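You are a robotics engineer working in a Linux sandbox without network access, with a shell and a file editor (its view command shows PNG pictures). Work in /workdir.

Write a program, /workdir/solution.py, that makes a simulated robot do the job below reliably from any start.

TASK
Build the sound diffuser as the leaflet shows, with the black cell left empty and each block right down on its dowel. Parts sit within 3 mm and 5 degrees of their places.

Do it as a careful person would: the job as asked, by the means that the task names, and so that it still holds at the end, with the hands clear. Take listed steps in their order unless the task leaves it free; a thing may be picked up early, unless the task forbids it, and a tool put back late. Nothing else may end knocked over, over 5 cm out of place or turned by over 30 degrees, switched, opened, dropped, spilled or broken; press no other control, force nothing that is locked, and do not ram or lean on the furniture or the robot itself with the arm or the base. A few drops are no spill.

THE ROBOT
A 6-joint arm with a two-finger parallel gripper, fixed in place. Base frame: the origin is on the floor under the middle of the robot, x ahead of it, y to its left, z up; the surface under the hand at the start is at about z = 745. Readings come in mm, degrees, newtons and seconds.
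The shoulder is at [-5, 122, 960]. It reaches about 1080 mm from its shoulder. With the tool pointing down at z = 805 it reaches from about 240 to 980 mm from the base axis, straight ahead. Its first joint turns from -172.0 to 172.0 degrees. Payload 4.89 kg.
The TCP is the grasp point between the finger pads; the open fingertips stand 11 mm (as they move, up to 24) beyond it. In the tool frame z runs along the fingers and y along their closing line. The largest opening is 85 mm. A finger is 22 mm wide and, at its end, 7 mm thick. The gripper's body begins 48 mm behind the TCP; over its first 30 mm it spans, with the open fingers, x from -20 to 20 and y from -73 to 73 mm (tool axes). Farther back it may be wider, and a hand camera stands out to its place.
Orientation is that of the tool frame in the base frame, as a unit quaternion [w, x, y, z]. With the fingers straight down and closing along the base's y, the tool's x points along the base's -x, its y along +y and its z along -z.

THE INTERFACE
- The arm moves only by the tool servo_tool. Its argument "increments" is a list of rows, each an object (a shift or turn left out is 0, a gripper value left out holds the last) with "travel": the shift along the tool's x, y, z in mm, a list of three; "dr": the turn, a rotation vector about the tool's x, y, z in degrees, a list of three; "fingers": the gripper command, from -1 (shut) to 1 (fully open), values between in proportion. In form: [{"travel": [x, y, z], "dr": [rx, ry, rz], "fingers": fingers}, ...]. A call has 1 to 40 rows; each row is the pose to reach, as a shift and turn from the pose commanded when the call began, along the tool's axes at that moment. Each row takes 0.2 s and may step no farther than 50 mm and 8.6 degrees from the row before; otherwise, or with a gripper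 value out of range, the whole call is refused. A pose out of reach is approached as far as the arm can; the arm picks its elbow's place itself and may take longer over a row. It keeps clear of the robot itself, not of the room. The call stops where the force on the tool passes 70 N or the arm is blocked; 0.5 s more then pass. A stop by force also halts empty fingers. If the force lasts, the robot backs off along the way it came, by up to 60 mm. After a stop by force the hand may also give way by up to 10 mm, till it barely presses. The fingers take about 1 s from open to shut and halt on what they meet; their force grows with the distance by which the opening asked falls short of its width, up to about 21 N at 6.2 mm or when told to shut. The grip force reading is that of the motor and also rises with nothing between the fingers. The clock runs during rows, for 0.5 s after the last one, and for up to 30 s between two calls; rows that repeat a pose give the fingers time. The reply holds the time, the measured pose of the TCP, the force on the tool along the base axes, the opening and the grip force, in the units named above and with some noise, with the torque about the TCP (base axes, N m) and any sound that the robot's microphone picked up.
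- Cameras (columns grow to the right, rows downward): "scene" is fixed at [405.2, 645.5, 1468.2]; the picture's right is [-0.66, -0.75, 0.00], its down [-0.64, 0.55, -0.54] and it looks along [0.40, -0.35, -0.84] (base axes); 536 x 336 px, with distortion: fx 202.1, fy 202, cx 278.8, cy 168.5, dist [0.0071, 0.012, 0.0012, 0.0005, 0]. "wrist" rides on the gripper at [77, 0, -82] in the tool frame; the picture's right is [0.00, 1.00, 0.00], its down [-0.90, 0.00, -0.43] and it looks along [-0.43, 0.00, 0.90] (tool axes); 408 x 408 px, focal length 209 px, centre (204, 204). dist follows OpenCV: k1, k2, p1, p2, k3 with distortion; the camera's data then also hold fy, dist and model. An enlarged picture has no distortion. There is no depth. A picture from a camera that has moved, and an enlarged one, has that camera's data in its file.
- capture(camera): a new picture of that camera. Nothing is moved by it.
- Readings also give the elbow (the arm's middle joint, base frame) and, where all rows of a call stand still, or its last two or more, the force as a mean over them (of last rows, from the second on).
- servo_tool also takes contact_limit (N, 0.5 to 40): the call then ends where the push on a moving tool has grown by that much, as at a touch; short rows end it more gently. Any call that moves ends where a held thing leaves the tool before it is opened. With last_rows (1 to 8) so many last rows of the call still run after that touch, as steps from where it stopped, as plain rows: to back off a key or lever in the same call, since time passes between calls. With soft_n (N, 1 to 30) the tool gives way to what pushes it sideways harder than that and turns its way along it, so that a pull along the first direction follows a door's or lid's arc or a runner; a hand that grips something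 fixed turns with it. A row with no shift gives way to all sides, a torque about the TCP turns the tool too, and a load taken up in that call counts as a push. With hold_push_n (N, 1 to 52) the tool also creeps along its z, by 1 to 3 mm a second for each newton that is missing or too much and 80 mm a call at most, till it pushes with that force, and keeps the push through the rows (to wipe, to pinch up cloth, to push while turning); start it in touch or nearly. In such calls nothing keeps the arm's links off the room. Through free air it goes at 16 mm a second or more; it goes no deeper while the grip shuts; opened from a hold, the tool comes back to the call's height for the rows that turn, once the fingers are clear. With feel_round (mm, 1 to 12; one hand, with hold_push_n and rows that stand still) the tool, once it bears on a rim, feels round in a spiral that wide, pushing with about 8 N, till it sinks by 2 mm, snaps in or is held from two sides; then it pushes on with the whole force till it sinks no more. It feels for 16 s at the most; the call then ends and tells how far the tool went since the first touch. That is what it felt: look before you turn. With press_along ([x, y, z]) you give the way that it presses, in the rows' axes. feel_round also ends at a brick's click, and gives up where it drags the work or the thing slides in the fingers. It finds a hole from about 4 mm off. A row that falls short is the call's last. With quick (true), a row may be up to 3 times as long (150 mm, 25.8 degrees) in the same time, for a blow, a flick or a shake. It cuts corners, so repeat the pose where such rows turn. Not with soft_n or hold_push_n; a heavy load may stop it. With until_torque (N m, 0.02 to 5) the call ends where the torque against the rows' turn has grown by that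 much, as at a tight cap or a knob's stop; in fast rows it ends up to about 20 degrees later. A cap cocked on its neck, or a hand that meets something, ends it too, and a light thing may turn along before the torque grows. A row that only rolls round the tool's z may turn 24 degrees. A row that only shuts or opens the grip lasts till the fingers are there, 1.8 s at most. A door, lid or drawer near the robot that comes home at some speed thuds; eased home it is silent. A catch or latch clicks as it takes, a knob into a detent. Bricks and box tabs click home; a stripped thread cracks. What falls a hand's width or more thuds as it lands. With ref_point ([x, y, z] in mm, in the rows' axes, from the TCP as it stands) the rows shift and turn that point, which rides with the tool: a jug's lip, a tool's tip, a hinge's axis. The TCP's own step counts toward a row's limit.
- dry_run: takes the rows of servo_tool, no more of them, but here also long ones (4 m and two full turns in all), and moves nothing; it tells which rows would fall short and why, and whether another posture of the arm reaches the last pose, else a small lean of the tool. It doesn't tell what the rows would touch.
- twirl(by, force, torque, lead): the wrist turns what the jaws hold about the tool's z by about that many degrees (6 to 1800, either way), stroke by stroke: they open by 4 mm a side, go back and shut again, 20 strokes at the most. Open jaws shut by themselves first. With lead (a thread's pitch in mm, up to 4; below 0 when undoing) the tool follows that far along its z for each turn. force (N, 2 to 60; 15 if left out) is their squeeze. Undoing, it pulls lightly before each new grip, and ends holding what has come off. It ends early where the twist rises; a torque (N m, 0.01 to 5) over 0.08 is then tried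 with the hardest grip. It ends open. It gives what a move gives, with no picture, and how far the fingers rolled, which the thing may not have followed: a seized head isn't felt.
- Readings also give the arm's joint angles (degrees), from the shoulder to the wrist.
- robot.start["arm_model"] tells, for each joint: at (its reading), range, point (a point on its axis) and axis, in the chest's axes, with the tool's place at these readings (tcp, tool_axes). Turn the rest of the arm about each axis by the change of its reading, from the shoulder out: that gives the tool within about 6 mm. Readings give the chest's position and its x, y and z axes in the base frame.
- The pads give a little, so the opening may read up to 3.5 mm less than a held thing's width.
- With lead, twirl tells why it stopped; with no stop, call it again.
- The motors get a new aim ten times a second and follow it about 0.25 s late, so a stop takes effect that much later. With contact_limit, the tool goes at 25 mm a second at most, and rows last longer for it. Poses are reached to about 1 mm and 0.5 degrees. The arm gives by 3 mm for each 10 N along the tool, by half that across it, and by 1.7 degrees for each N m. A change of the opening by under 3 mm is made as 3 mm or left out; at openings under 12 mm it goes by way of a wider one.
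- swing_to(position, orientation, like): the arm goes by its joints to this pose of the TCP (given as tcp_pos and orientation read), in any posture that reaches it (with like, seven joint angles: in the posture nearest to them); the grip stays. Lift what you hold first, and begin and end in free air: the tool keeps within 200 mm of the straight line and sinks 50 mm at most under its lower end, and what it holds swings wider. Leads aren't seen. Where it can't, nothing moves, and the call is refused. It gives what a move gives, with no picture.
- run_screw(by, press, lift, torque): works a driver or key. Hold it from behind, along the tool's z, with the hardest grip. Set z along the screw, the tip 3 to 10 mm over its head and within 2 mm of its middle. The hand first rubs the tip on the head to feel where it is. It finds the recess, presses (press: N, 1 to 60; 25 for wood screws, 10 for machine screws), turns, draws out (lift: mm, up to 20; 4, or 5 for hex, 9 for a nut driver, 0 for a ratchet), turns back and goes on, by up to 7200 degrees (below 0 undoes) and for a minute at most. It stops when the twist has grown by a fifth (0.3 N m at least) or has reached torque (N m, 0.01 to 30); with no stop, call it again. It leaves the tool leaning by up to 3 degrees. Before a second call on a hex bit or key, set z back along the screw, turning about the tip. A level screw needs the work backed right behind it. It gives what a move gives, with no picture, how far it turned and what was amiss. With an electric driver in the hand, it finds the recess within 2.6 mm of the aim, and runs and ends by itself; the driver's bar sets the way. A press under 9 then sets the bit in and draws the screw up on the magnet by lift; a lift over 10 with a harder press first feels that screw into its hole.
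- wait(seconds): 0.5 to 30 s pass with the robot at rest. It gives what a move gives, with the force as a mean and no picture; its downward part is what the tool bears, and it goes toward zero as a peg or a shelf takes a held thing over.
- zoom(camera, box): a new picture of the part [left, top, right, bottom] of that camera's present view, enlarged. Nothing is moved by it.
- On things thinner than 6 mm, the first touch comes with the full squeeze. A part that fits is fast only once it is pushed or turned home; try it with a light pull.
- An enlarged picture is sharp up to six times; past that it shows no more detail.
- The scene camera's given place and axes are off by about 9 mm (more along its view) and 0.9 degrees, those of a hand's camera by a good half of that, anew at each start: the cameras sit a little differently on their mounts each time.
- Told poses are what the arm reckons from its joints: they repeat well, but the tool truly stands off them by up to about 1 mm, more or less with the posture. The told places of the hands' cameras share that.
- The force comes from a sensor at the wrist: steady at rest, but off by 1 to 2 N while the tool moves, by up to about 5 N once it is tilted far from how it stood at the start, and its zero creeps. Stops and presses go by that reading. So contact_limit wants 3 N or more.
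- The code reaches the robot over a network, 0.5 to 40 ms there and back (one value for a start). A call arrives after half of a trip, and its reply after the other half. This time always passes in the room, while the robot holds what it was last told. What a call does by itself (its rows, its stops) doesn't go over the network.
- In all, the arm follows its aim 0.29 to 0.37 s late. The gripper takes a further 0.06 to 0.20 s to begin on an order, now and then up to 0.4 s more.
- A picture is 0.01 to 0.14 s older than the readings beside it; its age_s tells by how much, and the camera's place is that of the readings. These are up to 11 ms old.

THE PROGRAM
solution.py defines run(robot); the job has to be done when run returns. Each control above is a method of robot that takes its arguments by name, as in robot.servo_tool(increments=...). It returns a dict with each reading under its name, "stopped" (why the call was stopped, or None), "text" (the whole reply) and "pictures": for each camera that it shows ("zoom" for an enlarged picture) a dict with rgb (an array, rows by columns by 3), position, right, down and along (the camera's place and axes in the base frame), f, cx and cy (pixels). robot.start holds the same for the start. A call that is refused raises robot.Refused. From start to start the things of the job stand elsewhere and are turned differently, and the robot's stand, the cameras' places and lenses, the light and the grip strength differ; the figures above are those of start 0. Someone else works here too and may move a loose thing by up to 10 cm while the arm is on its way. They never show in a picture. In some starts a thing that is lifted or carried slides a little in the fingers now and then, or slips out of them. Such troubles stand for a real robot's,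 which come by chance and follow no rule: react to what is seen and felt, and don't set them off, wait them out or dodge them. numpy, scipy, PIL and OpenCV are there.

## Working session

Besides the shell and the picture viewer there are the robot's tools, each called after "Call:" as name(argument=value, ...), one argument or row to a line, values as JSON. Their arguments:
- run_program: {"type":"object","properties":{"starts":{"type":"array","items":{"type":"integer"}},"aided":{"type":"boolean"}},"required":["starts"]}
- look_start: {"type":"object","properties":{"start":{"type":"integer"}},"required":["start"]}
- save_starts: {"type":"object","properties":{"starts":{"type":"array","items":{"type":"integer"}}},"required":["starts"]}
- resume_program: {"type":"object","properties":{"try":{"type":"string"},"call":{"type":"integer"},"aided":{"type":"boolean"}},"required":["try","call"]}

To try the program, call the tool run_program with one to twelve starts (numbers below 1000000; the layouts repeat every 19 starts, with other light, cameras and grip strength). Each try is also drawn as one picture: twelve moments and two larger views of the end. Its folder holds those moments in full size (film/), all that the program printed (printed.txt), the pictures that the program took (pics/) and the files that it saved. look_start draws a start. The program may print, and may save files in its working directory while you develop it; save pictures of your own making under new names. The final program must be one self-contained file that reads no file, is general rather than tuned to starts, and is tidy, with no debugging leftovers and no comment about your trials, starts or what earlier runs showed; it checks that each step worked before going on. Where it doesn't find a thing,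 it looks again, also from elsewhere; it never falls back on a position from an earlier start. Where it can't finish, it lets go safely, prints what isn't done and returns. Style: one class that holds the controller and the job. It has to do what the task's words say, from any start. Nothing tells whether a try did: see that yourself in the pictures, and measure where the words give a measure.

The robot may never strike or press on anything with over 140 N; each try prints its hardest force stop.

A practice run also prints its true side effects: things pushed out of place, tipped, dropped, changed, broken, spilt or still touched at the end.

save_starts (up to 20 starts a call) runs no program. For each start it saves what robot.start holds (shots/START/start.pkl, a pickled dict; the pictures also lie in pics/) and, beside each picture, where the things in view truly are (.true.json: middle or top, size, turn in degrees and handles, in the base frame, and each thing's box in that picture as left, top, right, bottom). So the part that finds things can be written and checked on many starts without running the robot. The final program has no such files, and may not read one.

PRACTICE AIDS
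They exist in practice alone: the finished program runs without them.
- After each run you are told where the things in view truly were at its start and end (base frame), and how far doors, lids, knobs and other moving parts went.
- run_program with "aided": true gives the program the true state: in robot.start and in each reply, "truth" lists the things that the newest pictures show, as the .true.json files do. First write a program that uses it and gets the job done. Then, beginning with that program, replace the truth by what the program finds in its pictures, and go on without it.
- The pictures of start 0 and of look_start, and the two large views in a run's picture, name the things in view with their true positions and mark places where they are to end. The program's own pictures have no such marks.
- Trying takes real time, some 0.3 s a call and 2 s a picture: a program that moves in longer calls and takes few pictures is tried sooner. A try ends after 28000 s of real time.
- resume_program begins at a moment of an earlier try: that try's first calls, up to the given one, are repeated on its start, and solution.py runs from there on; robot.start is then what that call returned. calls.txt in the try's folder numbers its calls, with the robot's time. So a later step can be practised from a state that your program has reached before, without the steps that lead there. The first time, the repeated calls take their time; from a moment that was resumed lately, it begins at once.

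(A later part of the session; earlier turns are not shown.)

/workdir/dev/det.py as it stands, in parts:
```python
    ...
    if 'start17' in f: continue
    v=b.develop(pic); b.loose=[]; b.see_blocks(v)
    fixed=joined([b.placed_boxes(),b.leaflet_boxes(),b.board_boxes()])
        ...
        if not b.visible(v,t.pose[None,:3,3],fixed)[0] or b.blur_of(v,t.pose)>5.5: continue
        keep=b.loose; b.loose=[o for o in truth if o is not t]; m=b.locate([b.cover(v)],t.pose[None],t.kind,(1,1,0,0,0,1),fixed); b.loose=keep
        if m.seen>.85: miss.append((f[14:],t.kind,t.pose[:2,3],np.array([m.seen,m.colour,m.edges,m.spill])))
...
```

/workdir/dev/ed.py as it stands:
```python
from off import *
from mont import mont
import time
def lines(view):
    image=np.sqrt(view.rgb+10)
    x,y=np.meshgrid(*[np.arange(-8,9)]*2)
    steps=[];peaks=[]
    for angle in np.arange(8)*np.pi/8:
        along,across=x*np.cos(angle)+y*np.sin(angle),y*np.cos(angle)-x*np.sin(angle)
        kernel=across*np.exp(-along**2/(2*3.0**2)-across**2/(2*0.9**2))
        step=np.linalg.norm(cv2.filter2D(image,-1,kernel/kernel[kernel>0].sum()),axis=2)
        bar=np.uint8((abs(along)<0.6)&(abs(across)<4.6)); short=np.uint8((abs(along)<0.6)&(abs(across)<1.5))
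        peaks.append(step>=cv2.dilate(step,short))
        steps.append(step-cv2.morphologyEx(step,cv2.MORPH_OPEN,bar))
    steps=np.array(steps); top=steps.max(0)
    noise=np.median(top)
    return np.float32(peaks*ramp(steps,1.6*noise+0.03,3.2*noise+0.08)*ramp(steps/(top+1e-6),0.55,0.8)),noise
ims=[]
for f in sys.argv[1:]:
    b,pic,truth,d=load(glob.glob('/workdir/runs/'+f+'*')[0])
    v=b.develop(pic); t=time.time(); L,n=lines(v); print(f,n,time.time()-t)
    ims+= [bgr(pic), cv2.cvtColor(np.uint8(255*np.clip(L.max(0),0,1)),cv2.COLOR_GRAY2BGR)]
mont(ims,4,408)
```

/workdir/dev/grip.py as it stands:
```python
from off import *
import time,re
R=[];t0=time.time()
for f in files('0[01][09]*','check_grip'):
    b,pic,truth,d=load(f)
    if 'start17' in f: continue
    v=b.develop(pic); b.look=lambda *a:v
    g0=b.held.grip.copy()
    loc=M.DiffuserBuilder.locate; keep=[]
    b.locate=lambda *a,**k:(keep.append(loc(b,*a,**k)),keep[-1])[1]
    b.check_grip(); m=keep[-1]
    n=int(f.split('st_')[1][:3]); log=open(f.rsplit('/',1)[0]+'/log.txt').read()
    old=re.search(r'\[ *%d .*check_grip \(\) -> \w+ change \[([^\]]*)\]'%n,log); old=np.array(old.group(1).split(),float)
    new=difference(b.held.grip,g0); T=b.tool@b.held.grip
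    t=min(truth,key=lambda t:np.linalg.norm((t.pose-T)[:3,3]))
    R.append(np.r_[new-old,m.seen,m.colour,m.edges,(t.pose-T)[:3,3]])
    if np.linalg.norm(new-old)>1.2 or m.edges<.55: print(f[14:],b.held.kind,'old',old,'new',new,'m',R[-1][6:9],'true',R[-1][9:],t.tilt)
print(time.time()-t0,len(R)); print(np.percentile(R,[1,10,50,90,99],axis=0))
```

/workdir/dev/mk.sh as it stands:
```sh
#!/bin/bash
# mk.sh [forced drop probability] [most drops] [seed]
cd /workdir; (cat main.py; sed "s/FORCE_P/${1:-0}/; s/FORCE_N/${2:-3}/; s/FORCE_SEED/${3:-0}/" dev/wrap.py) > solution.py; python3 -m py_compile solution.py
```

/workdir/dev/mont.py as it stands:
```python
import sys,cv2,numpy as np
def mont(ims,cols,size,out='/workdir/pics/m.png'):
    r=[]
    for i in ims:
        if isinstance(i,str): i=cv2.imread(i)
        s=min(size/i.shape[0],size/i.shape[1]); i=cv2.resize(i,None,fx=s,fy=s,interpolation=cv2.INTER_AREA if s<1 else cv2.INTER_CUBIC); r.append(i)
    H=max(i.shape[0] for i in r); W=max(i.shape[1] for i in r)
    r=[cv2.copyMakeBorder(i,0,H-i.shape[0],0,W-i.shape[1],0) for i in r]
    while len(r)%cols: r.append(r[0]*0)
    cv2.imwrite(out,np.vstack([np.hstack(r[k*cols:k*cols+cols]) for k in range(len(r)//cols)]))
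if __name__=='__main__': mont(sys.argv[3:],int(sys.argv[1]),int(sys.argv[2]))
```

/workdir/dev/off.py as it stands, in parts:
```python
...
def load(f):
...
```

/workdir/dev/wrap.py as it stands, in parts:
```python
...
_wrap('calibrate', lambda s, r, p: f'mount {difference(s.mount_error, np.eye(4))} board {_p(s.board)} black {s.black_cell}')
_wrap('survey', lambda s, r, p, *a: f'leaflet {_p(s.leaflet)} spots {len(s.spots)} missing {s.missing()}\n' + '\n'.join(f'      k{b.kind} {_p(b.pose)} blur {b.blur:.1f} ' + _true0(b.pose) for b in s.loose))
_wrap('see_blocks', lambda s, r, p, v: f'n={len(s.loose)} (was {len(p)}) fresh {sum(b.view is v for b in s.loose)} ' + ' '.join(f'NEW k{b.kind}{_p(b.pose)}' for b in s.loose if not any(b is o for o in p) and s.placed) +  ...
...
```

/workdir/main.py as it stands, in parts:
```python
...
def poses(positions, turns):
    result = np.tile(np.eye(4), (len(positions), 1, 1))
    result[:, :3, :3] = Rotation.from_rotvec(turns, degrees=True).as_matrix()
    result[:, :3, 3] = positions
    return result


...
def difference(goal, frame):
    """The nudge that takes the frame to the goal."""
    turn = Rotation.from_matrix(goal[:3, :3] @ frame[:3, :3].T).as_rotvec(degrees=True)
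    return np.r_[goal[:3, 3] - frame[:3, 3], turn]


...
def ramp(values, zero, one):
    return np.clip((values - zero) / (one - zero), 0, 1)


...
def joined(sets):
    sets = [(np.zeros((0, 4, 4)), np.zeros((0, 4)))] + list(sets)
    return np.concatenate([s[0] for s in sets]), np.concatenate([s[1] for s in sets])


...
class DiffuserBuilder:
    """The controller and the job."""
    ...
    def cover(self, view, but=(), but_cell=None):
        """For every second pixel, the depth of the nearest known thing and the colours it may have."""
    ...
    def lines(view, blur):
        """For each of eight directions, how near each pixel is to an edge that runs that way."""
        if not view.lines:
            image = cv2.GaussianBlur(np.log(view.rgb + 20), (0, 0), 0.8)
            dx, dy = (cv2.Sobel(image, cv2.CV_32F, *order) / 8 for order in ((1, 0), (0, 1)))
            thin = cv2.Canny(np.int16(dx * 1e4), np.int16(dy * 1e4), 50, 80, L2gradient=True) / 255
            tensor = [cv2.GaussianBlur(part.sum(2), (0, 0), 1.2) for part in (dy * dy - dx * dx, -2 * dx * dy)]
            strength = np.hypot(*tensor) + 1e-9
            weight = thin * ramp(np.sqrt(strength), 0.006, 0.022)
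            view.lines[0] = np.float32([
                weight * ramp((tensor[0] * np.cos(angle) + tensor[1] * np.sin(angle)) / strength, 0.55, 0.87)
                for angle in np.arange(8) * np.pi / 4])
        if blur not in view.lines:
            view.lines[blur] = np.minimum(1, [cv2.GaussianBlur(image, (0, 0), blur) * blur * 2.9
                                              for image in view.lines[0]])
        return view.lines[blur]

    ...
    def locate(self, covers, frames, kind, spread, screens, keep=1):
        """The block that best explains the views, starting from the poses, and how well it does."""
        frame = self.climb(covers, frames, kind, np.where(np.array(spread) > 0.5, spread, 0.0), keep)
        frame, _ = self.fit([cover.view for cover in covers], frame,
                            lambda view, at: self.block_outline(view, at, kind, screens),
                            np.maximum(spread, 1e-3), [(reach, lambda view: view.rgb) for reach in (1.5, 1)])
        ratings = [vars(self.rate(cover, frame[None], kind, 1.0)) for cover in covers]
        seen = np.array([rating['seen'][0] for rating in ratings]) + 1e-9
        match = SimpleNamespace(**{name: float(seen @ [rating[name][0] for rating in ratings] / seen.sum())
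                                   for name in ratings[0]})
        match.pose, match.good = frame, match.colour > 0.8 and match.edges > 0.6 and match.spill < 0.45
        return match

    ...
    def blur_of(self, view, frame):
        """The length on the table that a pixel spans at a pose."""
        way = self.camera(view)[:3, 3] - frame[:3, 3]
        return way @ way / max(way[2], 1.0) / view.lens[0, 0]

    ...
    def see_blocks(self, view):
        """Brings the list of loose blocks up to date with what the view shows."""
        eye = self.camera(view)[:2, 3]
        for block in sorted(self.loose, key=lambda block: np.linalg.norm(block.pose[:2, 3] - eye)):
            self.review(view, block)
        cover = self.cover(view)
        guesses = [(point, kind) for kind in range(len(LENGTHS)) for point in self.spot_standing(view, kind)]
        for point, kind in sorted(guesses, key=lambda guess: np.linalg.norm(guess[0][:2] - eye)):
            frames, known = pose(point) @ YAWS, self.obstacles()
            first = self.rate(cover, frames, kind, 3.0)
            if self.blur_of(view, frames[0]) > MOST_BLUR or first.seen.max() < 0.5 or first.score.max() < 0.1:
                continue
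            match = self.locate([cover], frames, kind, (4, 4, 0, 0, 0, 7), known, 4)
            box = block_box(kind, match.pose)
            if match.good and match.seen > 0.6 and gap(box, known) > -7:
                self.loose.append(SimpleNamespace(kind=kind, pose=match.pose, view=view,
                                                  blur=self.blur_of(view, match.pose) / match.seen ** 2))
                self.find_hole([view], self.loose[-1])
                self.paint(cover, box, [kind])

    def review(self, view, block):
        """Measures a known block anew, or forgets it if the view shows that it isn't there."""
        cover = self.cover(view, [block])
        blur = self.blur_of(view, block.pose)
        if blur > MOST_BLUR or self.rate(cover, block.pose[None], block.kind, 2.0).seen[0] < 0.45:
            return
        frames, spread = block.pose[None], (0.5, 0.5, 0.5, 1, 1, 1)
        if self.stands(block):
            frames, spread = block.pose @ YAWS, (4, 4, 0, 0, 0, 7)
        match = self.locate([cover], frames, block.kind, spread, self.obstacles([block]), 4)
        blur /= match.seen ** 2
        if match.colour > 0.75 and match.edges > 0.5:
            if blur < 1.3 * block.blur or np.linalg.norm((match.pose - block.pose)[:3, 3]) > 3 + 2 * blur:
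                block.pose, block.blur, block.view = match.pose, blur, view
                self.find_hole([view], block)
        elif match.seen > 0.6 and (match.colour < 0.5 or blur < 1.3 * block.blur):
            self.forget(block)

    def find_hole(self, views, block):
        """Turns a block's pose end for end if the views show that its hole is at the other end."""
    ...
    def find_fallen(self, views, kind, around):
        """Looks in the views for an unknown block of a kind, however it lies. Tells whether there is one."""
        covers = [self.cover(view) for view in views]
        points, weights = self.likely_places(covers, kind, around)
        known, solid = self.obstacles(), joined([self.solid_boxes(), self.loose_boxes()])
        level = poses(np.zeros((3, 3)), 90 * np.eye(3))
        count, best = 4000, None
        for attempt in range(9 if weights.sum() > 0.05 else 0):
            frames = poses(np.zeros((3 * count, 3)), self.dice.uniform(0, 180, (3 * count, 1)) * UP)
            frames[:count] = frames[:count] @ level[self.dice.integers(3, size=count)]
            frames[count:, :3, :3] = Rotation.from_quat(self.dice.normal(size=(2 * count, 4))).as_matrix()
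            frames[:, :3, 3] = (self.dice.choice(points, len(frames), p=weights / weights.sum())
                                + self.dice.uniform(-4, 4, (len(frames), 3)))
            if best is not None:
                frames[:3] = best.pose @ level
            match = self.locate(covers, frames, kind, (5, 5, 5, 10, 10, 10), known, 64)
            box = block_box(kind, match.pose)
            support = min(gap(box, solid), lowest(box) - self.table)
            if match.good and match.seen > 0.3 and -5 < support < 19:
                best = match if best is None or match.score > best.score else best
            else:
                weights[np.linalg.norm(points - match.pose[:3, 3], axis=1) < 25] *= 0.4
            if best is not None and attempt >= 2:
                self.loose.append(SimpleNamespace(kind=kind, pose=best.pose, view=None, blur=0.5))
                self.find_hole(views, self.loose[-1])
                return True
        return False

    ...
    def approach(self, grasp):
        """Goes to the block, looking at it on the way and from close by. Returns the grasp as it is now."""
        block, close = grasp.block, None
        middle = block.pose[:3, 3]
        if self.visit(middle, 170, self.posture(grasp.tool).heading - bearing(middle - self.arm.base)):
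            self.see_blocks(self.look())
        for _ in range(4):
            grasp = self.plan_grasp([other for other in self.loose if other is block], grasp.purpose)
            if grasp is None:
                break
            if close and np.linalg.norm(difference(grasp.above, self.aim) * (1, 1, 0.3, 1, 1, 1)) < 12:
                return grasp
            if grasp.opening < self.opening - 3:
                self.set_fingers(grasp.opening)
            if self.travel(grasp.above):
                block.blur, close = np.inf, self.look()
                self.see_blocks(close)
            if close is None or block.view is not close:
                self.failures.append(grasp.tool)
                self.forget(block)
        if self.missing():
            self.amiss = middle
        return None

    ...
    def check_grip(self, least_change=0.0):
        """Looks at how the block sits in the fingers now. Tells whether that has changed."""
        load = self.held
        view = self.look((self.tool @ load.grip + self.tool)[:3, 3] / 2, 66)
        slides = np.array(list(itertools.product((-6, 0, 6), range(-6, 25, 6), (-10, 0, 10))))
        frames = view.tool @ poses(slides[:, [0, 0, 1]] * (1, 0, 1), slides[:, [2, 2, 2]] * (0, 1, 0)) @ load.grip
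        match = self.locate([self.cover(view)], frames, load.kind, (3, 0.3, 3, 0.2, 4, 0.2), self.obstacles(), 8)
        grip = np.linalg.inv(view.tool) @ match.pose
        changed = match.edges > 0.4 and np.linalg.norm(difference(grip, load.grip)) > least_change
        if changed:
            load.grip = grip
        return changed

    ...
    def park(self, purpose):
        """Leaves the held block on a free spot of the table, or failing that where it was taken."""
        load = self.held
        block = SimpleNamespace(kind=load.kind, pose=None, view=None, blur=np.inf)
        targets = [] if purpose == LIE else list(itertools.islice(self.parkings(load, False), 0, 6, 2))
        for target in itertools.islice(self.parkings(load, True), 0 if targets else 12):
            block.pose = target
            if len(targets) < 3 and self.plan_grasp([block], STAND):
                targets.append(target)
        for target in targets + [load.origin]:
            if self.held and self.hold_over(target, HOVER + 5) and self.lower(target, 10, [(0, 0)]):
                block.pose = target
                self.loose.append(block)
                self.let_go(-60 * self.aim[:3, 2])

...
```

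View /workdir/pics/m.png

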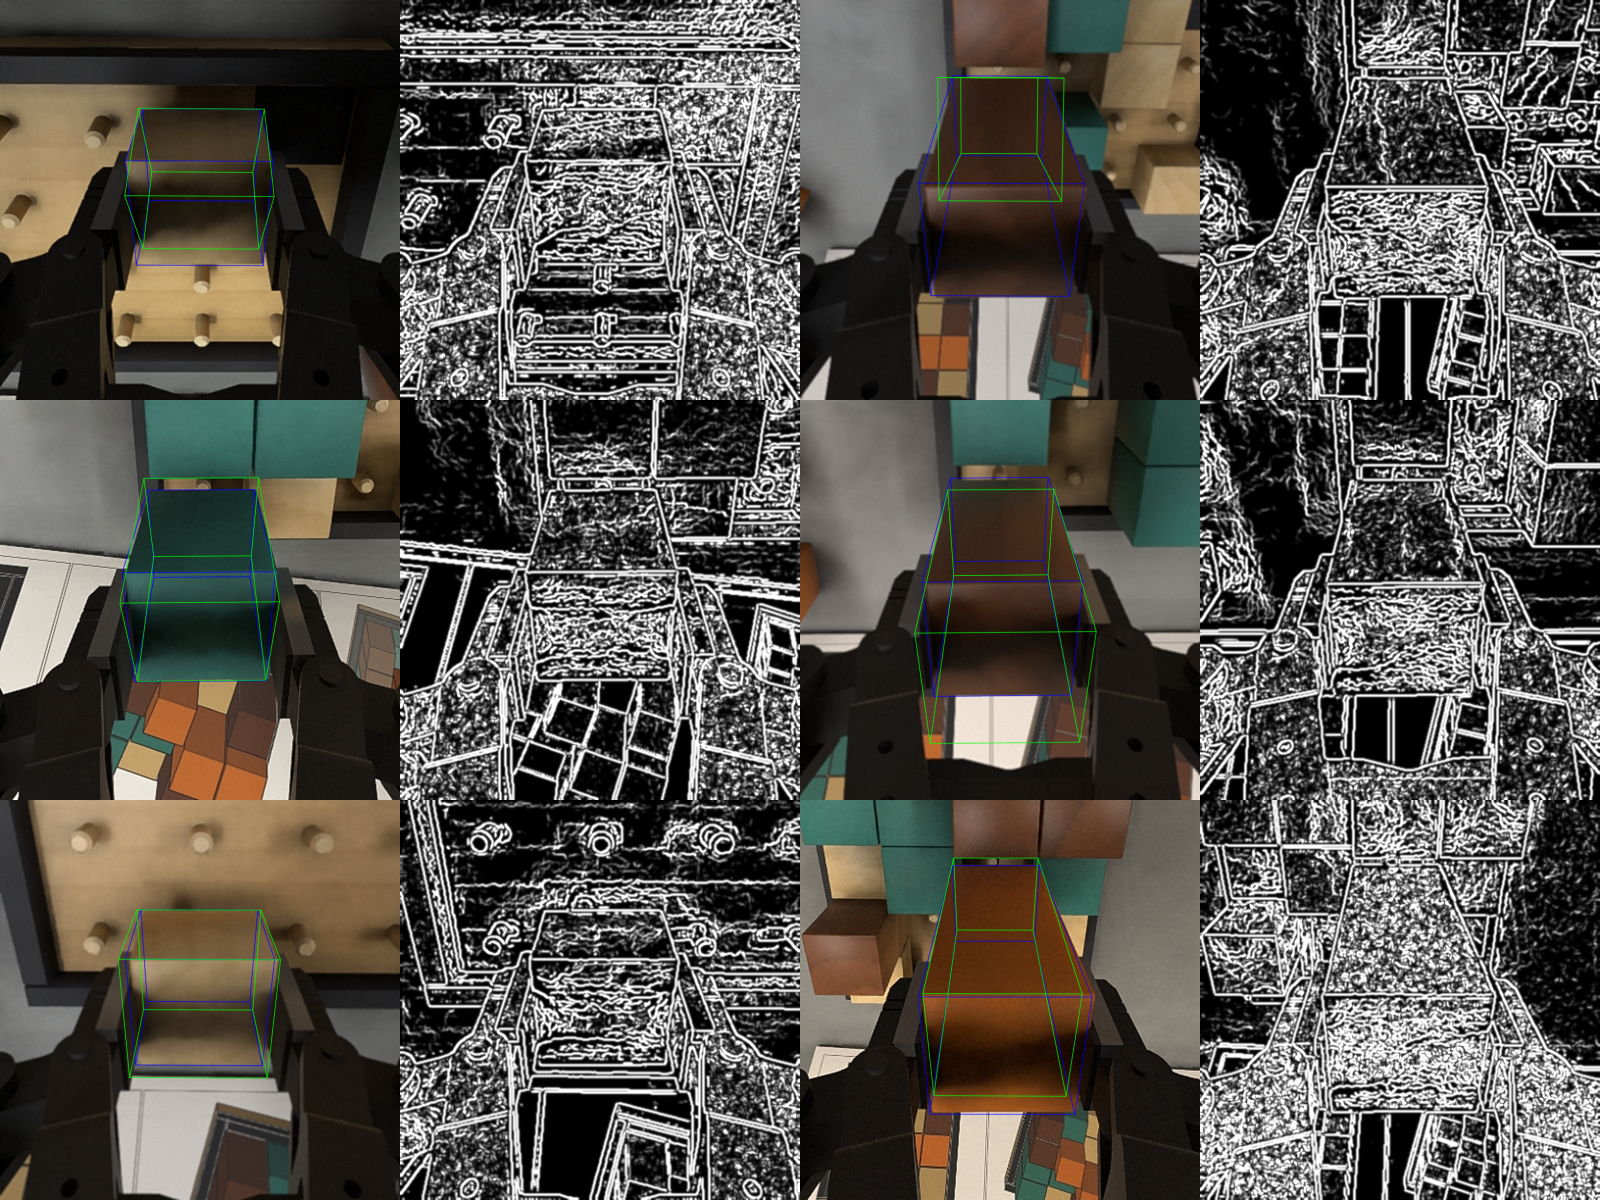

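```bash
cd /workdir/dev && python3 ed.py 010_start10/st_044 010_start12/st_159 010_start13/st_136 010_start11/st_177 010_start18/st_196 010_start9/st_180 010_start7/st_112 '010_start18/st_*survey' >/dev/null
```

```text
(no output)
```

View /workdir/pics/m.png

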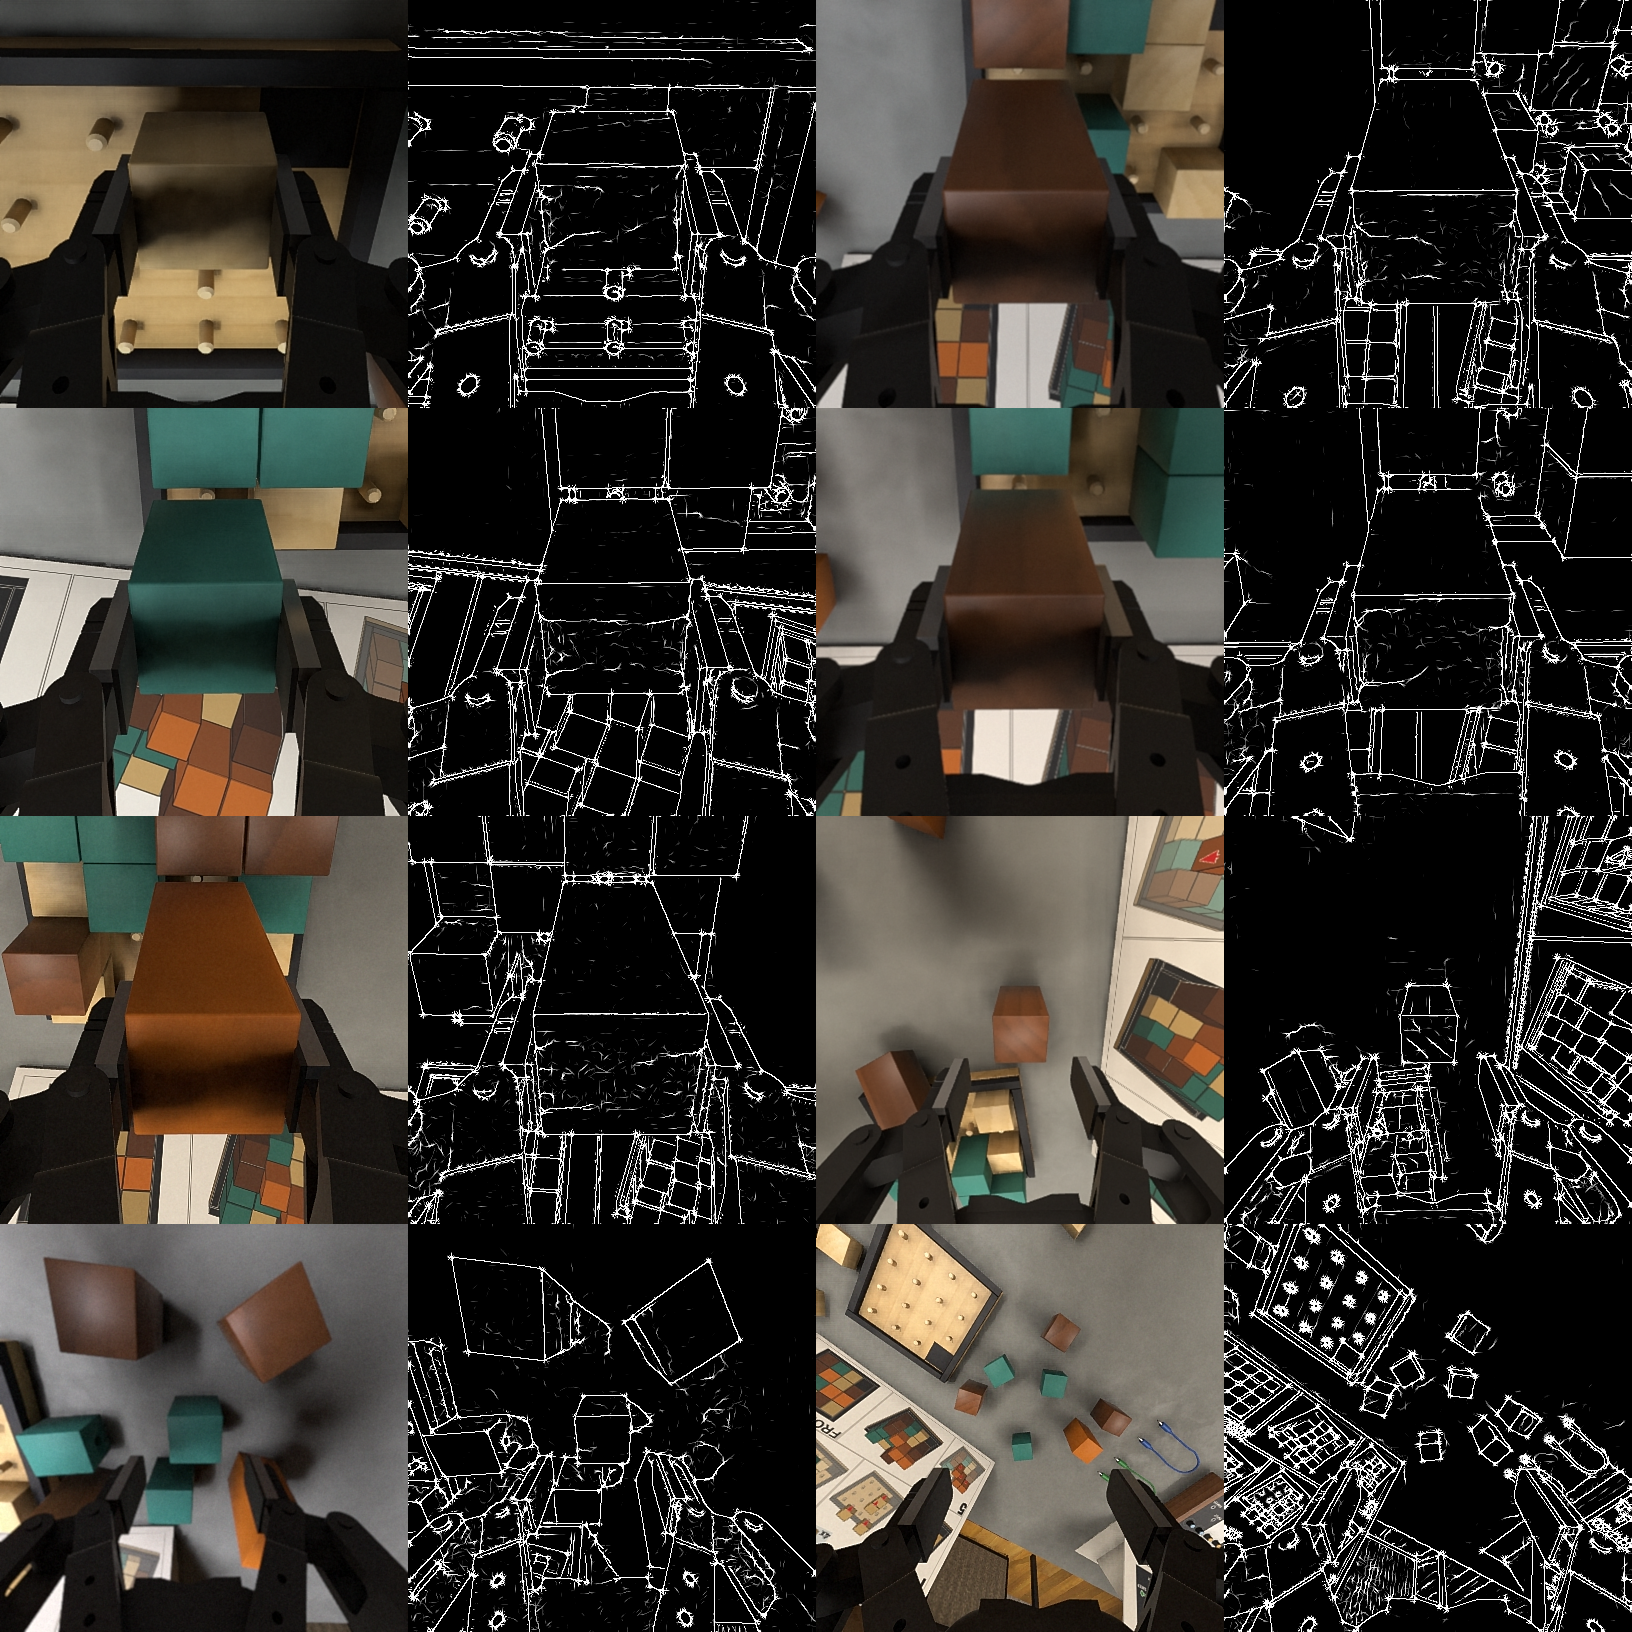

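```bash
cd /workdir && python3 - <<'E'
s=open('main.py').read()
i=s.index("            image = cv2.GaussianBlur(np.log(view.rgb + 20)"); j=s.index("        if blur not in view.lines:")
s=s[:i]+'''            image, steps, peaks = np.sqrt(view.rgb + 10), [], []
            x, y = np.meshgrid(*[np.arange(-8, 9)] * 2)
            for angle in np.arange(8) * np.pi / 8:
                along, across = x * np.cos(angle) + y * np.sin(angle), y * np.cos(angle) - x * np.sin(angle)
                kernel = across * np.exp(-along ** 2 / 18 - across ** 2 / 1.6)
                step = np.linalg.norm(cv2.filter2D(image, -1, kernel / kernel[kernel > 0].sum()), axis=2)
                short, long = (np.uint8((abs(along) < 0.6) & (abs(across) < reach)) for reach in (1.5, 4.6))
                peaks.append(step >= cv2.dilate(step, short))
                steps.append(cv2.morphologyEx(step, cv2.MORPH_TOPHAT, long))
            strongest = np.max(steps, axis=0) + 1e-6
            grain = np.median(strongest)
            view.lines[0] = np.float32(peaks * ramp(np.array(steps), 1.6 * grain + 0.03, 3.2 * grain + 0.08)
                                       * ramp(steps / strongest, 0.55, 0.8))
'''+s[j:]
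open('main.py','w').write(s)
E
cd dev; python3 grip.py | cut -c1-200; python3 det.py 12
```

```text
010_start11/st_058_check_grip.pkl 0 old [-1.28  0.   -0.3  -0.01 -2.95  0.02] new [ -0.28   0.04  14.26  -0.   -24.38   0.02] m [1.   1.   0.96] true [ 0.35 -0.71 -1.92] 12
010_start11/st_080_check_grip.pkl 0 old [ 0.05  0.06  0.25 -0.01 -0.48  0.04] new [ 1.46 -0.02 16.32  0.04 -8.65  0.02] m [1.   0.99 0.92] true [ 0.35  0.06 -0.6 ] 9
010_start11/st_153_check_grip.pkl 1 old [ 0.07  0.73  0.51  0.03 -0.32  0.1 ] new [  9.53   0.19   2.29   0.06 -28.21  -0.08] m [1.  1.  0.7] true [ 8.82 -1.85  1.48] 0
010_start11/st_189_check_grip.pkl 2 old [ 0.48 -0.12  0.4   0.04 -0.08  0.02] new [ 0.58 -0.06 -2.82  0.01  1.93 -0.01] m [0.82 0.83 0.83] true [ 0.11 -0.48 -3.51] 0
010_start11/st_211_check_grip.pkl 2 old [-0.19  0.25  3.35  0.05  0.7   0.02] new [-0.33  0.24  5.26  0.09 -0.06  0.  ] m [0.8  0.87 1.  ] true [ 0.16 -0.85  0.68] 0
010_start12/st_045_check_grip.pkl 0 old [ 0.24  0.89 -0.42  0.03  0.01  0.06] new [ 2.47  0.11 -4.75 -0.   -1.35 -0.03] m [1.   1.   0.84] true [ 1.98 -1.91 -5.3 ] 0
010_start13/st_048_check_grip.pkl 0 old [ 0.5   0.9   0.22  0.04 -0.34  0.05] new [  7.36  -0.46 -11.68   0.01  -4.37  -0.06] m [0.77 0.94 0.86] true [  6.47   1.45 -12.15] 0
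010_start15/st_073_check_grip.pkl 0 old [-0.41  0.25  0.05 -0.02 -1.    0.02] new [-0.41  0.27 -0.37 -0.01  1.99  0.03] m [1. 1. 1.] true [-0.16 -0.15  0.2 ] 0
010_start15/st_084_check_grip.pkl 0 old [-0.07  0.09  0.15 -0.04 -0.81  0.02] new [-0.14  0.1  -0.09 -0.02  1.46  0.03] m [1.   0.99 0.99] true [ 0.69 -0.43 -0.12] 0
010_start4/st_064_check_grip.pkl 0 old [-0.01  0.02 -0.45 -0.   -0.59  0.02] new [-0.15  0.03 -1.27  0.01 -2.02 -0.  ] m [0.93 1.   0.97] true [-0.27  0.19 -1.54] 0
010_start4/st_158_check_grip.pkl 2 old [-0.01 -0.56  0.09 -0.04 -0.12 -0.09] new [ 0.78 -0.37  0.27  0.15 10.48 -0.08] m [0.8  0.89 0.73] true [ 0.68 -0.92  0.19] 0
010_start7/st_117_check_grip.pkl 1 old [-0.18  0.91  0.76 -0.    0.27  0.07] new [-4.73  0.08  3.1   0.   16.27 -0.  ] m [0.89 0.96 0.65] true [-4.42 -0.93  2.65] 0
010_start9/st_044_check_grip.pkl 0 old [-0.79 -0.1   0.93 -0.02  1.47 -0.02] new [-0.53 -0.1   9.83 -0.05  2.33 -0.  ] m [1. 1. 1.] true [-0.13 -0.11  0.15] 3
010_start9/st_066_check_grip.pkl 0 old [-0.73 -0.49 -1.48 -0.07 -1.07 -0.01] new [ 0.54 -0.25  8.6  -0.02  0.84 -0.06] m [1.   1.   0.99] true [-0.24  0.24 -0.26] 1
25.15964388847351 124
[[ -0.33  -0.82  -4.08  -0.03 -18.38  -0.11   0.77   0.7    0.71  -1.27  -1.82  -4.89]
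 [ -0.05  -0.01  -0.01  -0.01  -0.03  -0.01   0.79   0.86   0.92  -0.74  -1.12  -0.68]
 [ -0.01  -0.     0.01  -0.     0.    -0.     0.92   0.99   0.98  -0.2   -0.39  -0.06]
 [  0.02   0.01   0.08   0.01   0.14   0.01   1.     1.     1.     0.55   0.33   0.5 ]
 [  5.8    0.21  13.53   0.05   8.85   0.02   1.     1.     1.     5.44   0.57   1.31]]Traceback (most recent call last):
  File "/workdir/dev/det.py", line 16, in <module>
    m=k.match
      ^^^^^^^
AttributeError: 'types.SimpleNamespace' object has no attribute 'match'
```

```bash
cd /workdir && python3 - <<'E'
s=open('main.py').read()
i=s.index("        slides = np.array(list(itertools.product((-6, 0, 6)"); j=s.index("        grip = np.linalg.inv(view.tool) @ match.pose")
s=s[:i]+'''        view.fingers = joined([])
        slides = np.array([(x, 0, z, 0, turn, 0) for x in range(-8, 9) for z in range(-3, 23)
                           for turn in np.arange(-12, 13, 1.5)])
        same, slid = (self.locate([self.cover(view)], view.tool @ poses(*np.hsplit(moves, 2)) @ load.grip, load.kind,
                                  (1.5, 0.3, 1.5, 0.2, 1.5, 0.2), joined([]), 8)
                      for moves in (np.zeros((1, 6)), slides))
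        match = slid if slid.edges > same.edges + 0.1 and slid.score > same.score else same
'''+s[j:]
open('main.py','w').write(s)
E
cd dev; python3 - <<'E'
s=open('grip.py').read()
s=s.replace("m=keep[-1]","m=keep[0]; w=keep[1]")
s=s.replace("or m.edges<.55: print(f[14:],","or m.edges<.75 or w.edges>m.edges+.05 or w.score>m.score+.1: print(f[14:],'same/slid',np.array([m.edges,w.edges,m.score,w.score]),difference(w.pose,m.pose).round(0),")
s=s.replace("'old',old,","").replace("'m',R[-1][6:9],","")
open('grip.py','w').write(s)
s=open('det.py').read()
s=s.replace("b.loose=[]; b.see_blocks(v)","b.loose=[]; keep=[]; b.locate=lambda *a,**k:(keep.append(M.DiffuserBuilder.locate(b,*a,**k)),keep[-1])[1]; b.find_hole=lambda *a:0; b.see_blocks(v)")
s=s.replace("m=k.match","m=[x for x in keep if x.pose is k.pose][0]").replace("keep=b.loose;","kp=b.loose;").replace("b.loose=keep","b.loose=kp").replace(">5.5",">4.3")
open('det.py','w').write(s)
E
python3 grip.py | cut -c1-200 & python3 det.py 14 > det.txt; wait; cat det.txt
```

```text
010_start11/st_058_check_grip.pkl same/slid [0.67 0.98 0.67 1.29] [  0.   2. -22.  16.  -1.   0.] 0 new [ -1.6    0.07  17.05  -0.01 -17.96   0.01] true [ 0.27 -2.02  0.87] 12
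010_start11/st_080_check_grip.pkl same/slid [0.51 0.94 0.47 2.04] [  0.  -0. -20.   7.   4.   0.] 0 new [ 1.23  0.07 16.65  0.06 -8.63 -0.01] true [ 0.54 -0.07 -0.27] 9
010_start11/st_211_check_grip.pkl same/slid [0.99 0.99 2.06 2.06] [-0. -0.  0.  0. -0. -0.] 2 new [-0.32  0.24  5.29  0.09 -0.2  -0.  ] true [ 0.16 -0.86  0.71] 0
010_start15/st_073_check_grip.pkl same/slid [1.   1.   2.23 2.23] [-0. -0. -0. -0.  0.  0.] 0 new [-0.48  0.3  -0.19 -0.03  1.28  0.02] true [-0.1  -0.11  0.38] 0
010_start4/st_064_check_grip.pkl same/slid [0.96 0.96 1.31 1.31] [ 0.  0. -0.  0. -0.  0.] 0 new [-0.11  0.01 -1.19  0.   -1.84  0.01] true [-0.24  0.21 -1.47] 0
010_start9/st_044_check_grip.pkl same/slid [0.58 1.   0.62 1.43] [ 4. -0. -8.  0.  3.  0.] 0 new [-0.59 -0.11  9.9  -0.05  2.3  -0.01] true [-0.18 -0.1   0.23] 3
010_start9/st_066_check_grip.pkl same/slid [0.99 0.99 2.26 2.26] [ 0.  0. -0.  0. -0. -0.] 0 new [ 0.69 -0.3   8.41 -0.02  0.82 -0.06] true [-0.14  0.37 -0.44] 1
31.916752815246582 124
[[-0.37 -0.06 -0.23 -0.04 -6.57 -0.05  1.    0.74  0.6  -1.18 -1.77 -1.47]
 [-0.13 -0.02  0.   -0.02 -0.07 -0.04  1.    0.82  0.93 -0.79 -1.2  -0.54]
 [-0.06  0.    0.08  0.01  0.   -0.01  1.    0.98  0.98 -0.22 -0.41  0.02]
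 [-0.    0.04  0.19  0.03  0.09  0.03  1.    1.    1.    0.47  0.26  0.52]
 [ 0.97  0.17 14.9   0.07  1.65  0.05  1.    1.    1.    0.93  0.58  0.87]]
time 63.815048694610596 good 801 bad 12 missed 7
e dy blur seen colour edges spill
[[0.13 0.02 0.63 0.67 0.84 0.65 0.  ]
 [0.21 0.05 0.87 0.77 0.9  0.73 0.  ]
 [0.84 0.47 2.27 1.   0.99 0.88 0.  ]
 [2.16 2.13 4.3  1.   1.   0.98 0.06]
 [2.96 3.32 6.83 1.   1.   0.99 0.18]]
010_start10/st_033_survey.pkl 3 True [1.71 6.11 6.46 0.82 1.   0.88 0.  ] [726. 583.]
010_start13/st_131_pick.pkl 2 True [1.62 9.   3.41 0.77 1.   0.62 0.08] [492. 474.]
010_start4/st_039_survey.pkl 2 True [6.08 0.26 3.52 1.   0.85 0.61 0.  ] [733. 384.]
010_start7/st_035_survey.pkl 1 True [0.89 7.05 4.9  0.88 0.98 0.74 0.07] [729. 453.]
010_start7/st_055_pick.pkl 3 True [ 5.71 15.5   1.14  0.77  0.9   0.62  0.  ] [694.  47.]
010_start8/st_045_survey.pkl 0 False [313.63  17.61   1.91   1.     0.97   0.6    0.39] [289. -84.]
010_start8/st_049_survey.pkl 0 True [8.32 2.14 2.44 1.   0.8  0.69 0.  ] [840. 207.]
010_start8/st_057_survey.pkl 3 True [2.7  7.88 6.83 0.74 1.   0.88 0.  ] [854.  -1.]
010_start8/st_059_survey.pkl 0 False [286.93  18.34   5.83   0.82   0.88   0.65   0.1 ] [292. 154.]
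010_start8/st_061_pick.pkl 0 True [271.7   10.9    0.7    1.     0.95   0.75   0.38] [286. 532.]
010_start9/st_033_survey.pkl 2 True [ 2.35 17.    5.47  0.84  0.95  0.75  0.  ] [733. 490.]
010_start9/st_126_pick.pkl 3 True [ 6.79 22.64  2.62  0.81  0.97  0.69  0.  ] [532. 170.]
miss 010_start10/st_067_pick.pkl 3 [718. 145.] [0.9  0.8  0.75 0.  ]
miss 010_start12/st_034_survey.pkl 0 [ 515. -342.] [1.   0.99 0.56 0.  ]
miss 010_start6/st_033_survey.pkl 0 [ 505. -648.] [0.88 0.99 0.58 0.  ]
miss 010_start6/st_039_survey.pkl 0 [ 477. -267.] [1.   0.99 0.58 0.  ]
miss 010_start6/st_043_survey.pkl 0 [ 386. -535.] [1.   1.   0.57 0.  ]
miss 010_start8/st_059_survey.pkl 0 [649.  83.] [1.   0.73 0.97 0.  ]
miss 010_start9/st_150_pick.pkl 3 [694. 660.] [0.92 0.97 0.93 0.  ]
```

```bash
cd /workdir && python3 - <<'E'
s=open('main.py').read()
def rep(a,b,n=1):
    global s
    assert s.count(a)==n,(a,s.count(a))
    s=s.replace(a,b)
rep('match.spill < 0.45','match.spill < 0.33')
rep('''                self.loose.append(SimpleNamespace(kind=kind, pose=match.pose, view=view,
                                                  blur=self.blur_of(view, match.pose) / match.seen ** 2))
''','''                doubt = self.blur_of(view, match.pose) / match.seen ** 2 / match.edges ** 4
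                self.loose.append(SimpleNamespace(kind=kind, pose=match.pose, view=view, doubt=doubt))
''')
rep('''        blur /= match.seen ** 2
        if match.colour > 0.75 and match.edges > 0.5:
            if blur < 1.3 * block.blur or np.linalg.norm((match.pose - block.pose)[:3, 3]) > 3 + 2 * blur:
                block.pose, block.blur, block.view = match.pose, blur, view
                self.find_hole([view], block)
        elif match.seen > 0.6 and (match.colour < 0.5 or blur < 1.3 * block.blur):
''','''        if match.colour > 0.7 and match.edges > 0.5 and match.seen > 0.3:
            doubt = blur / match.seen ** 2 / match.edges ** 4
            if doubt < 1.3 * block.doubt or np.linalg.norm((match.pose - block.pose)[:3, 3]) > 3 + doubt:
                block.pose, block.doubt, block.view = match.pose, doubt, view
                self.find_hole([view], block)
        elif match.seen > 0.6 and (match.colour < 0.5 or blur / match.seen ** 4 < block.doubt):
''')
rep('view=None, blur=0.5','view=None, doubt=0.5',2)
rep('view=None, blur=np.inf','view=None, doubt=np.inf')
rep('block.blur, close','block.doubt, close')
open('main.py','w').write(s)
E
sed -i 's/blur {b.blur:.1f}/doubt {b.doubt:.1f}/' dev/wrap.py; sed -i 's/k\.blur/k.doubt/' dev/det.py; grep -n "\.blur\b" main.py dev/wrap.py | grep -v cv2; dev/mk.sh 0.25 3 0
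```

```text
(no output)
```

Call:
run_program(
  starts=[14,5,17,10],
  aided=true,
)

```text
start 14: the program ran to its end; ended at 1314 s after 620 calls; force stops 0; side effects: none; picture: runs/011_start14/film.png
truly, at the start (base frame, mm): diffuser board middle [669.0, 318.0, 759.0], turned -80.0 degrees; short diffuser block middle [566.0, 503.0, 760.0], turned -165.0 degrees; short diffuser block middle [611.0, 157.0, 760.0], turned 74.0 degrees; medium diffuser block middle [714.0, 464.0, 771.0], turned -91.0 degrees; short diffuser block middle [820.0, 244.0, 760.0], turned -81.0 degrees; long diffuser block middle [791.0, 481.0, 782.0], turned -89.0 degrees; short diffuser block middle [847.0, 157.0, 760.0], turned -81.0 degrees; long diffuser block middle [603.0, 564.0, 782.0], turned -97.0 degrees; medium diffuser block middle [505.0, 47.0, 771.0], turned 134.0 degrees; medium diffuser block middle [726.0, 592.0, 771.0], turned -125.0 degrees; longest diffuser block middle [677.0, 56.0, 793.0], turned -88.0 degrees; medium diffuser block middle [922.0, 522.0, 771.0], turned -104.0 degrees; longest diffuser block middle [777.0, 91.0, 793.0], turned -68.0 degrees; long diffuser block middle [618.0, 665.0, 782.0], turned -116.0 degrees; long diffuser block middle [670.0, -26.0, 782.0], turned 6.0 degrees; longest diffuser block middle [843.0, 644.0, 793.0], turned 110.0 degrees
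truly, at the end (base frame, mm): diffuser board middle [669.0, 318.0, 759.0], turned -80.0 degrees; short diffuser block middle [718.0, 390.0, 775.0], turned -170.0 degrees; short diffuser block middle [604.0, 327.0, 775.0], turned -170.0 degrees; medium diffuser block middle [699.0, 262.0, 786.0], turned -170.0 degrees; short diffuser block middle [645.0, 335.0, 775.0], turned -80.0 degrees; long diffuser block middle [725.0, 350.0, 797.0], turned 10.0 degrees; short diffuser block middle [732.0, 309.0, 775.0], turned -80.0 degrees; long diffuser block middle [659.0, 254.0, 797.0], turned 10.0 degrees; medium diffuser block middle [612.0, 287.0, 786.0], turned -170.0 degrees; medium diffuser block middle [692.0, 302.0, 786.0], turned 100.0 degrees; longest diffuser block middle [652.0, 295.0, 808.0], turned -80.0 degrees; medium diffuser block middle [740.0, 269.0, 786.0], turned 100.0 degrees; longest diffuser block middle [685.0, 342.0, 808.0], turned 10.0 degrees; long diffuser block middle [619.0, 247.0, 797.0], turned -170.0 degrees; long diffuser block middle [638.0, 375.0, 797.0], turned -79.0 degrees; longest diffuser block middle [678.0, 383.0, 808.0], turned -170.0 degrees
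The diffuser is built.

start 5: the program ran to its end; ended at 459 s after 232 calls; force stops 0; side effects: none; picture: runs/011_start5/film.png
truly, at the start (base frame, mm): diffuser board middle [758.0, -118.0, 759.0], turned -166.0 degrees; short diffuser block middle [860.0, -274.0, 760.0], turned 66.0 degrees; short diffuser block middle [845.0, 61.0, 760.0], turned 102.0 degrees; medium diffuser block middle [703.0, -279.0, 771.0], turned 75.0 degrees; short diffuser block middle [717.0, 56.0, 760.0], turned 90.0 degrees; long diffuser block middle [635.0, -271.0, 782.0], turned 91.0 degrees; short diffuser block middle [634.0, 54.0, 760.0], turned 91.0 degrees; long diffuser block middle [848.0, -353.0, 782.0], turned 119.0 degrees; medium diffuser block middle [1005.0, 85.0, 771.0], turned 6.0 degrees; medium diffuser block middle [771.0, -313.0, 771.0], turned 91.0 degrees; longest diffuser block middle [755.0, 120.0, 793.0], turned 72.0 degrees; medium diffuser block middle [700.0, -376.0, 771.0], turned 90.0 degrees; longest diffuser block middle [666.0, 151.0, 793.0], turned -55.0 degrees; long diffuser block middle [891.0, -441.0, 782.0], turned 120.0 degrees; long diffuser block middle [738.0, 205.0, 782.0], turned -138.0 degrees; longest diffuser block middle [596.0, -375.0, 793.0], turned -78.0 degrees
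truly, at the end (base frame, mm): diffuser board middle [758.0, -119.0, 759.0], turned -166.0 degrees; short diffuser block middle [832.0, -164.0, 775.0], turned 103.0 degrees; short diffuser block middle [752.0, -183.0, 775.0], turned 13.0 degrees; medium diffuser block middle [743.0, -143.0, 786.0], turned 104.0 degrees; short diffuser block middle [763.0, -54.0, 775.0], turned 103.0 degrees; long diffuser block middle [684.0, -74.0, 797.0], turned 104.0 degrees; short diffuser block middle [773.0, -94.0, 775.0], turned 106.0 degrees; long diffuser block middle [694.0, -113.0, 797.0], turned -166.0 degrees; medium diffuser block middle [724.0, -64.0, 786.0], turned 13.0 degrees; medium diffuser block middle [713.0, -193.0, 786.0], turned 13.0 degrees; longest diffuser block middle [755.0, 120.0, 793.0], turned 72.0 degrees; medium diffuser block middle [703.0, -153.0, 786.0], turned -167.0 degrees; longest diffuser block middle [666.0, 151.0, 793.0], turned -55.0 degrees; long diffuser block middle [1082.0, 77.0, 765.0], turned 28.0 degrees; long diffuser block middle [793.0, -173.0, 797.0], turned -166.0 degrees; longest diffuser block middle [596.0, -375.0, 793.0], turned -78.0 degrees
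Not done: 0 short, 0 medium, 1 long, 3 longest blocks are not set.

start 17: the program ran to its end; ended at 790 s after 385 calls; force stops 0; side effects: none; picture: runs/011_start17/film.png
truly, at the start (base frame, mm): diffuser board middle [716.0, 275.0, 759.0], turned -102.0 degrees; short diffuser block middle [523.0, 364.0, 760.0], turned 97.0 degrees; short diffuser block middle [532.0, 148.0, 760.0], turned 103.0 degrees; medium diffuser block middle [711.0, 437.0, 771.0], turned -91.0 degrees; short diffuser block middle [672.0, 120.0, 760.0], turned -70.0 degrees; long diffuser block middle [785.0, 434.0, 782.0], turned -84.0 degrees; short diffuser block middle [740.0, 91.0, 760.0], turned -115.0 degrees; long diffuser block middle [578.0, 452.0, 782.0], turned -90.0 degrees; medium diffuser block middle [561.0, -23.0, 771.0], turned 64.0 degrees; medium diffuser block middle [654.0, 526.0, 771.0], turned -120.0 degrees; longest diffuser block middle [712.0, 13.0, 793.0], turned -67.0 degrees; medium diffuser block middle [785.0, 502.0, 771.0], turned -90.0 degrees; longest diffuser block middle [809.0, 47.0, 793.0], turned -93.0 degrees; long diffuser block middle [506.0, 526.0, 782.0], turned -89.0 degrees; long diffuser block middle [693.0, -104.0, 782.0], turned 95.0 degrees; longest diffuser block middle [762.0, 607.0, 793.0], turned 19.0 degrees
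truly, at the end (base frame, mm): diffuser board middle [717.0, 275.0, 759.0], turned -102.0 degrees; short diffuser block middle [661.0, 308.0, 775.0], turned -13.0 degrees; short diffuser block middle [773.0, 243.0, 775.0], turned 168.0 degrees; medium diffuser block middle [652.0, 267.0, 786.0], turned 78.0 degrees; short diffuser block middle [702.0, 299.0, 775.0], turned -102.0 degrees; long diffuser block middle [781.0, 282.0, 797.0], turned -102.0 degrees; short diffuser block middle [790.0, 323.0, 775.0], turned -102.0 degrees; long diffuser block middle [644.0, 227.0, 797.0], turned -102.0 degrees; medium diffuser block middle [725.0, 211.0, 786.0], turned 168.0 degrees; medium diffuser block middle [733.0, 251.0, 786.0], turned 168.0 degrees; longest diffuser block middle [742.0, 291.0, 808.0], turned -12.0 degrees; medium diffuser block middle [765.0, 203.0, 786.0], turned -102.0 degrees; longest diffuser block middle [693.0, 259.0, 808.0], turned -12.0 degrees; long diffuser block middle [685.0, 219.0, 797.0], turned -12.0 degrees; long diffuser block middle [710.0, 340.0, 797.0], turned 78.0 degrees; longest diffuser block middle [749.0, 331.0, 808.0], turned -102.0 degrees
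The diffuser is built.

start 10: the program ran to its end; ended at 831 s after 417 calls; force stops 0; side effects: none; picture: runs/011_start10/film.png
truly, at the start (base frame, mm): diffuser board middle [676.0, 290.0, 759.0], turned -90.0 degrees; short diffuser block middle [486.0, 323.0, 760.0], turned 107.0 degrees; short diffuser block middle [559.0, 154.0, 760.0], turned -82.0 degrees; medium diffuser block middle [632.0, 431.0, 771.0], turned -98.0 degrees; short diffuser block middle [644.0, 72.0, 760.0], turned -16.0 degrees; long diffuser block middle [767.0, 427.0, 782.0], turned -86.0 degrees; short diffuser block middle [734.0, 52.0, 760.0], turned 152.0 degrees; long diffuser block middle [565.0, 552.0, 782.0], turned 3.0 degrees; medium diffuser block middle [477.0, 126.0, 771.0], turned 70.0 degrees; medium diffuser block middle [645.0, 525.0, 771.0], turned -66.0 degrees; longest diffuser block middle [632.0, 1.0, 793.0], turned -94.0 degrees; medium diffuser block middle [790.0, 501.0, 771.0], turned -102.0 degrees; longest diffuser block middle [718.0, 145.0, 793.0], turned -93.0 degrees; long diffuser block middle [581.0, 644.0, 782.0], turned 15.0 degrees; long diffuser block middle [468.0, -57.0, 782.0], turned 138.0 degrees; longest diffuser block middle [725.0, 582.0, 793.0], turned -19.0 degrees
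truly, at the end (base frame, mm): diffuser board middle [677.0, 290.0, 759.0], turned -90.0 degrees; short diffuser block middle [738.0, 352.0, 775.0], turned -89.0 degrees; short diffuser block middle [615.0, 311.0, 775.0], turned -89.0 degrees; medium diffuser block middle [615.0, 269.0, 786.0], turned -89.0 degrees; short diffuser block middle [739.0, 270.0, 775.0], turned -89.0 degrees; long diffuser block middle [656.0, 352.0, 797.0], turned -90.0 degrees; short diffuser block middle [655.0, 311.0, 775.0], turned 90.0 degrees; long diffuser block middle [656.0, 228.0, 797.0], turned 90.0 degrees; medium diffuser block middle [697.0, 270.0, 786.0], turned 1.0 degrees; medium diffuser block middle [698.0, 229.0, 786.0], turned 0.0 degrees; longest diffuser block middle [697.0, 311.0, 808.0], turned 1.0 degrees; medium diffuser block middle [739.0, 230.0, 786.0], turned -179.0 degrees; longest diffuser block middle [656.0, 270.0, 808.0], turned -89.0 degrees; long diffuser block middle [616.0, 229.0, 797.0], turned 1.0 degrees; long diffuser block middle [738.0, 312.0, 797.0], turned -180.0 degrees; longest diffuser block middle [697.0, 352.0, 808.0], turned -89.0 degrees
The diffuser is built.
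```

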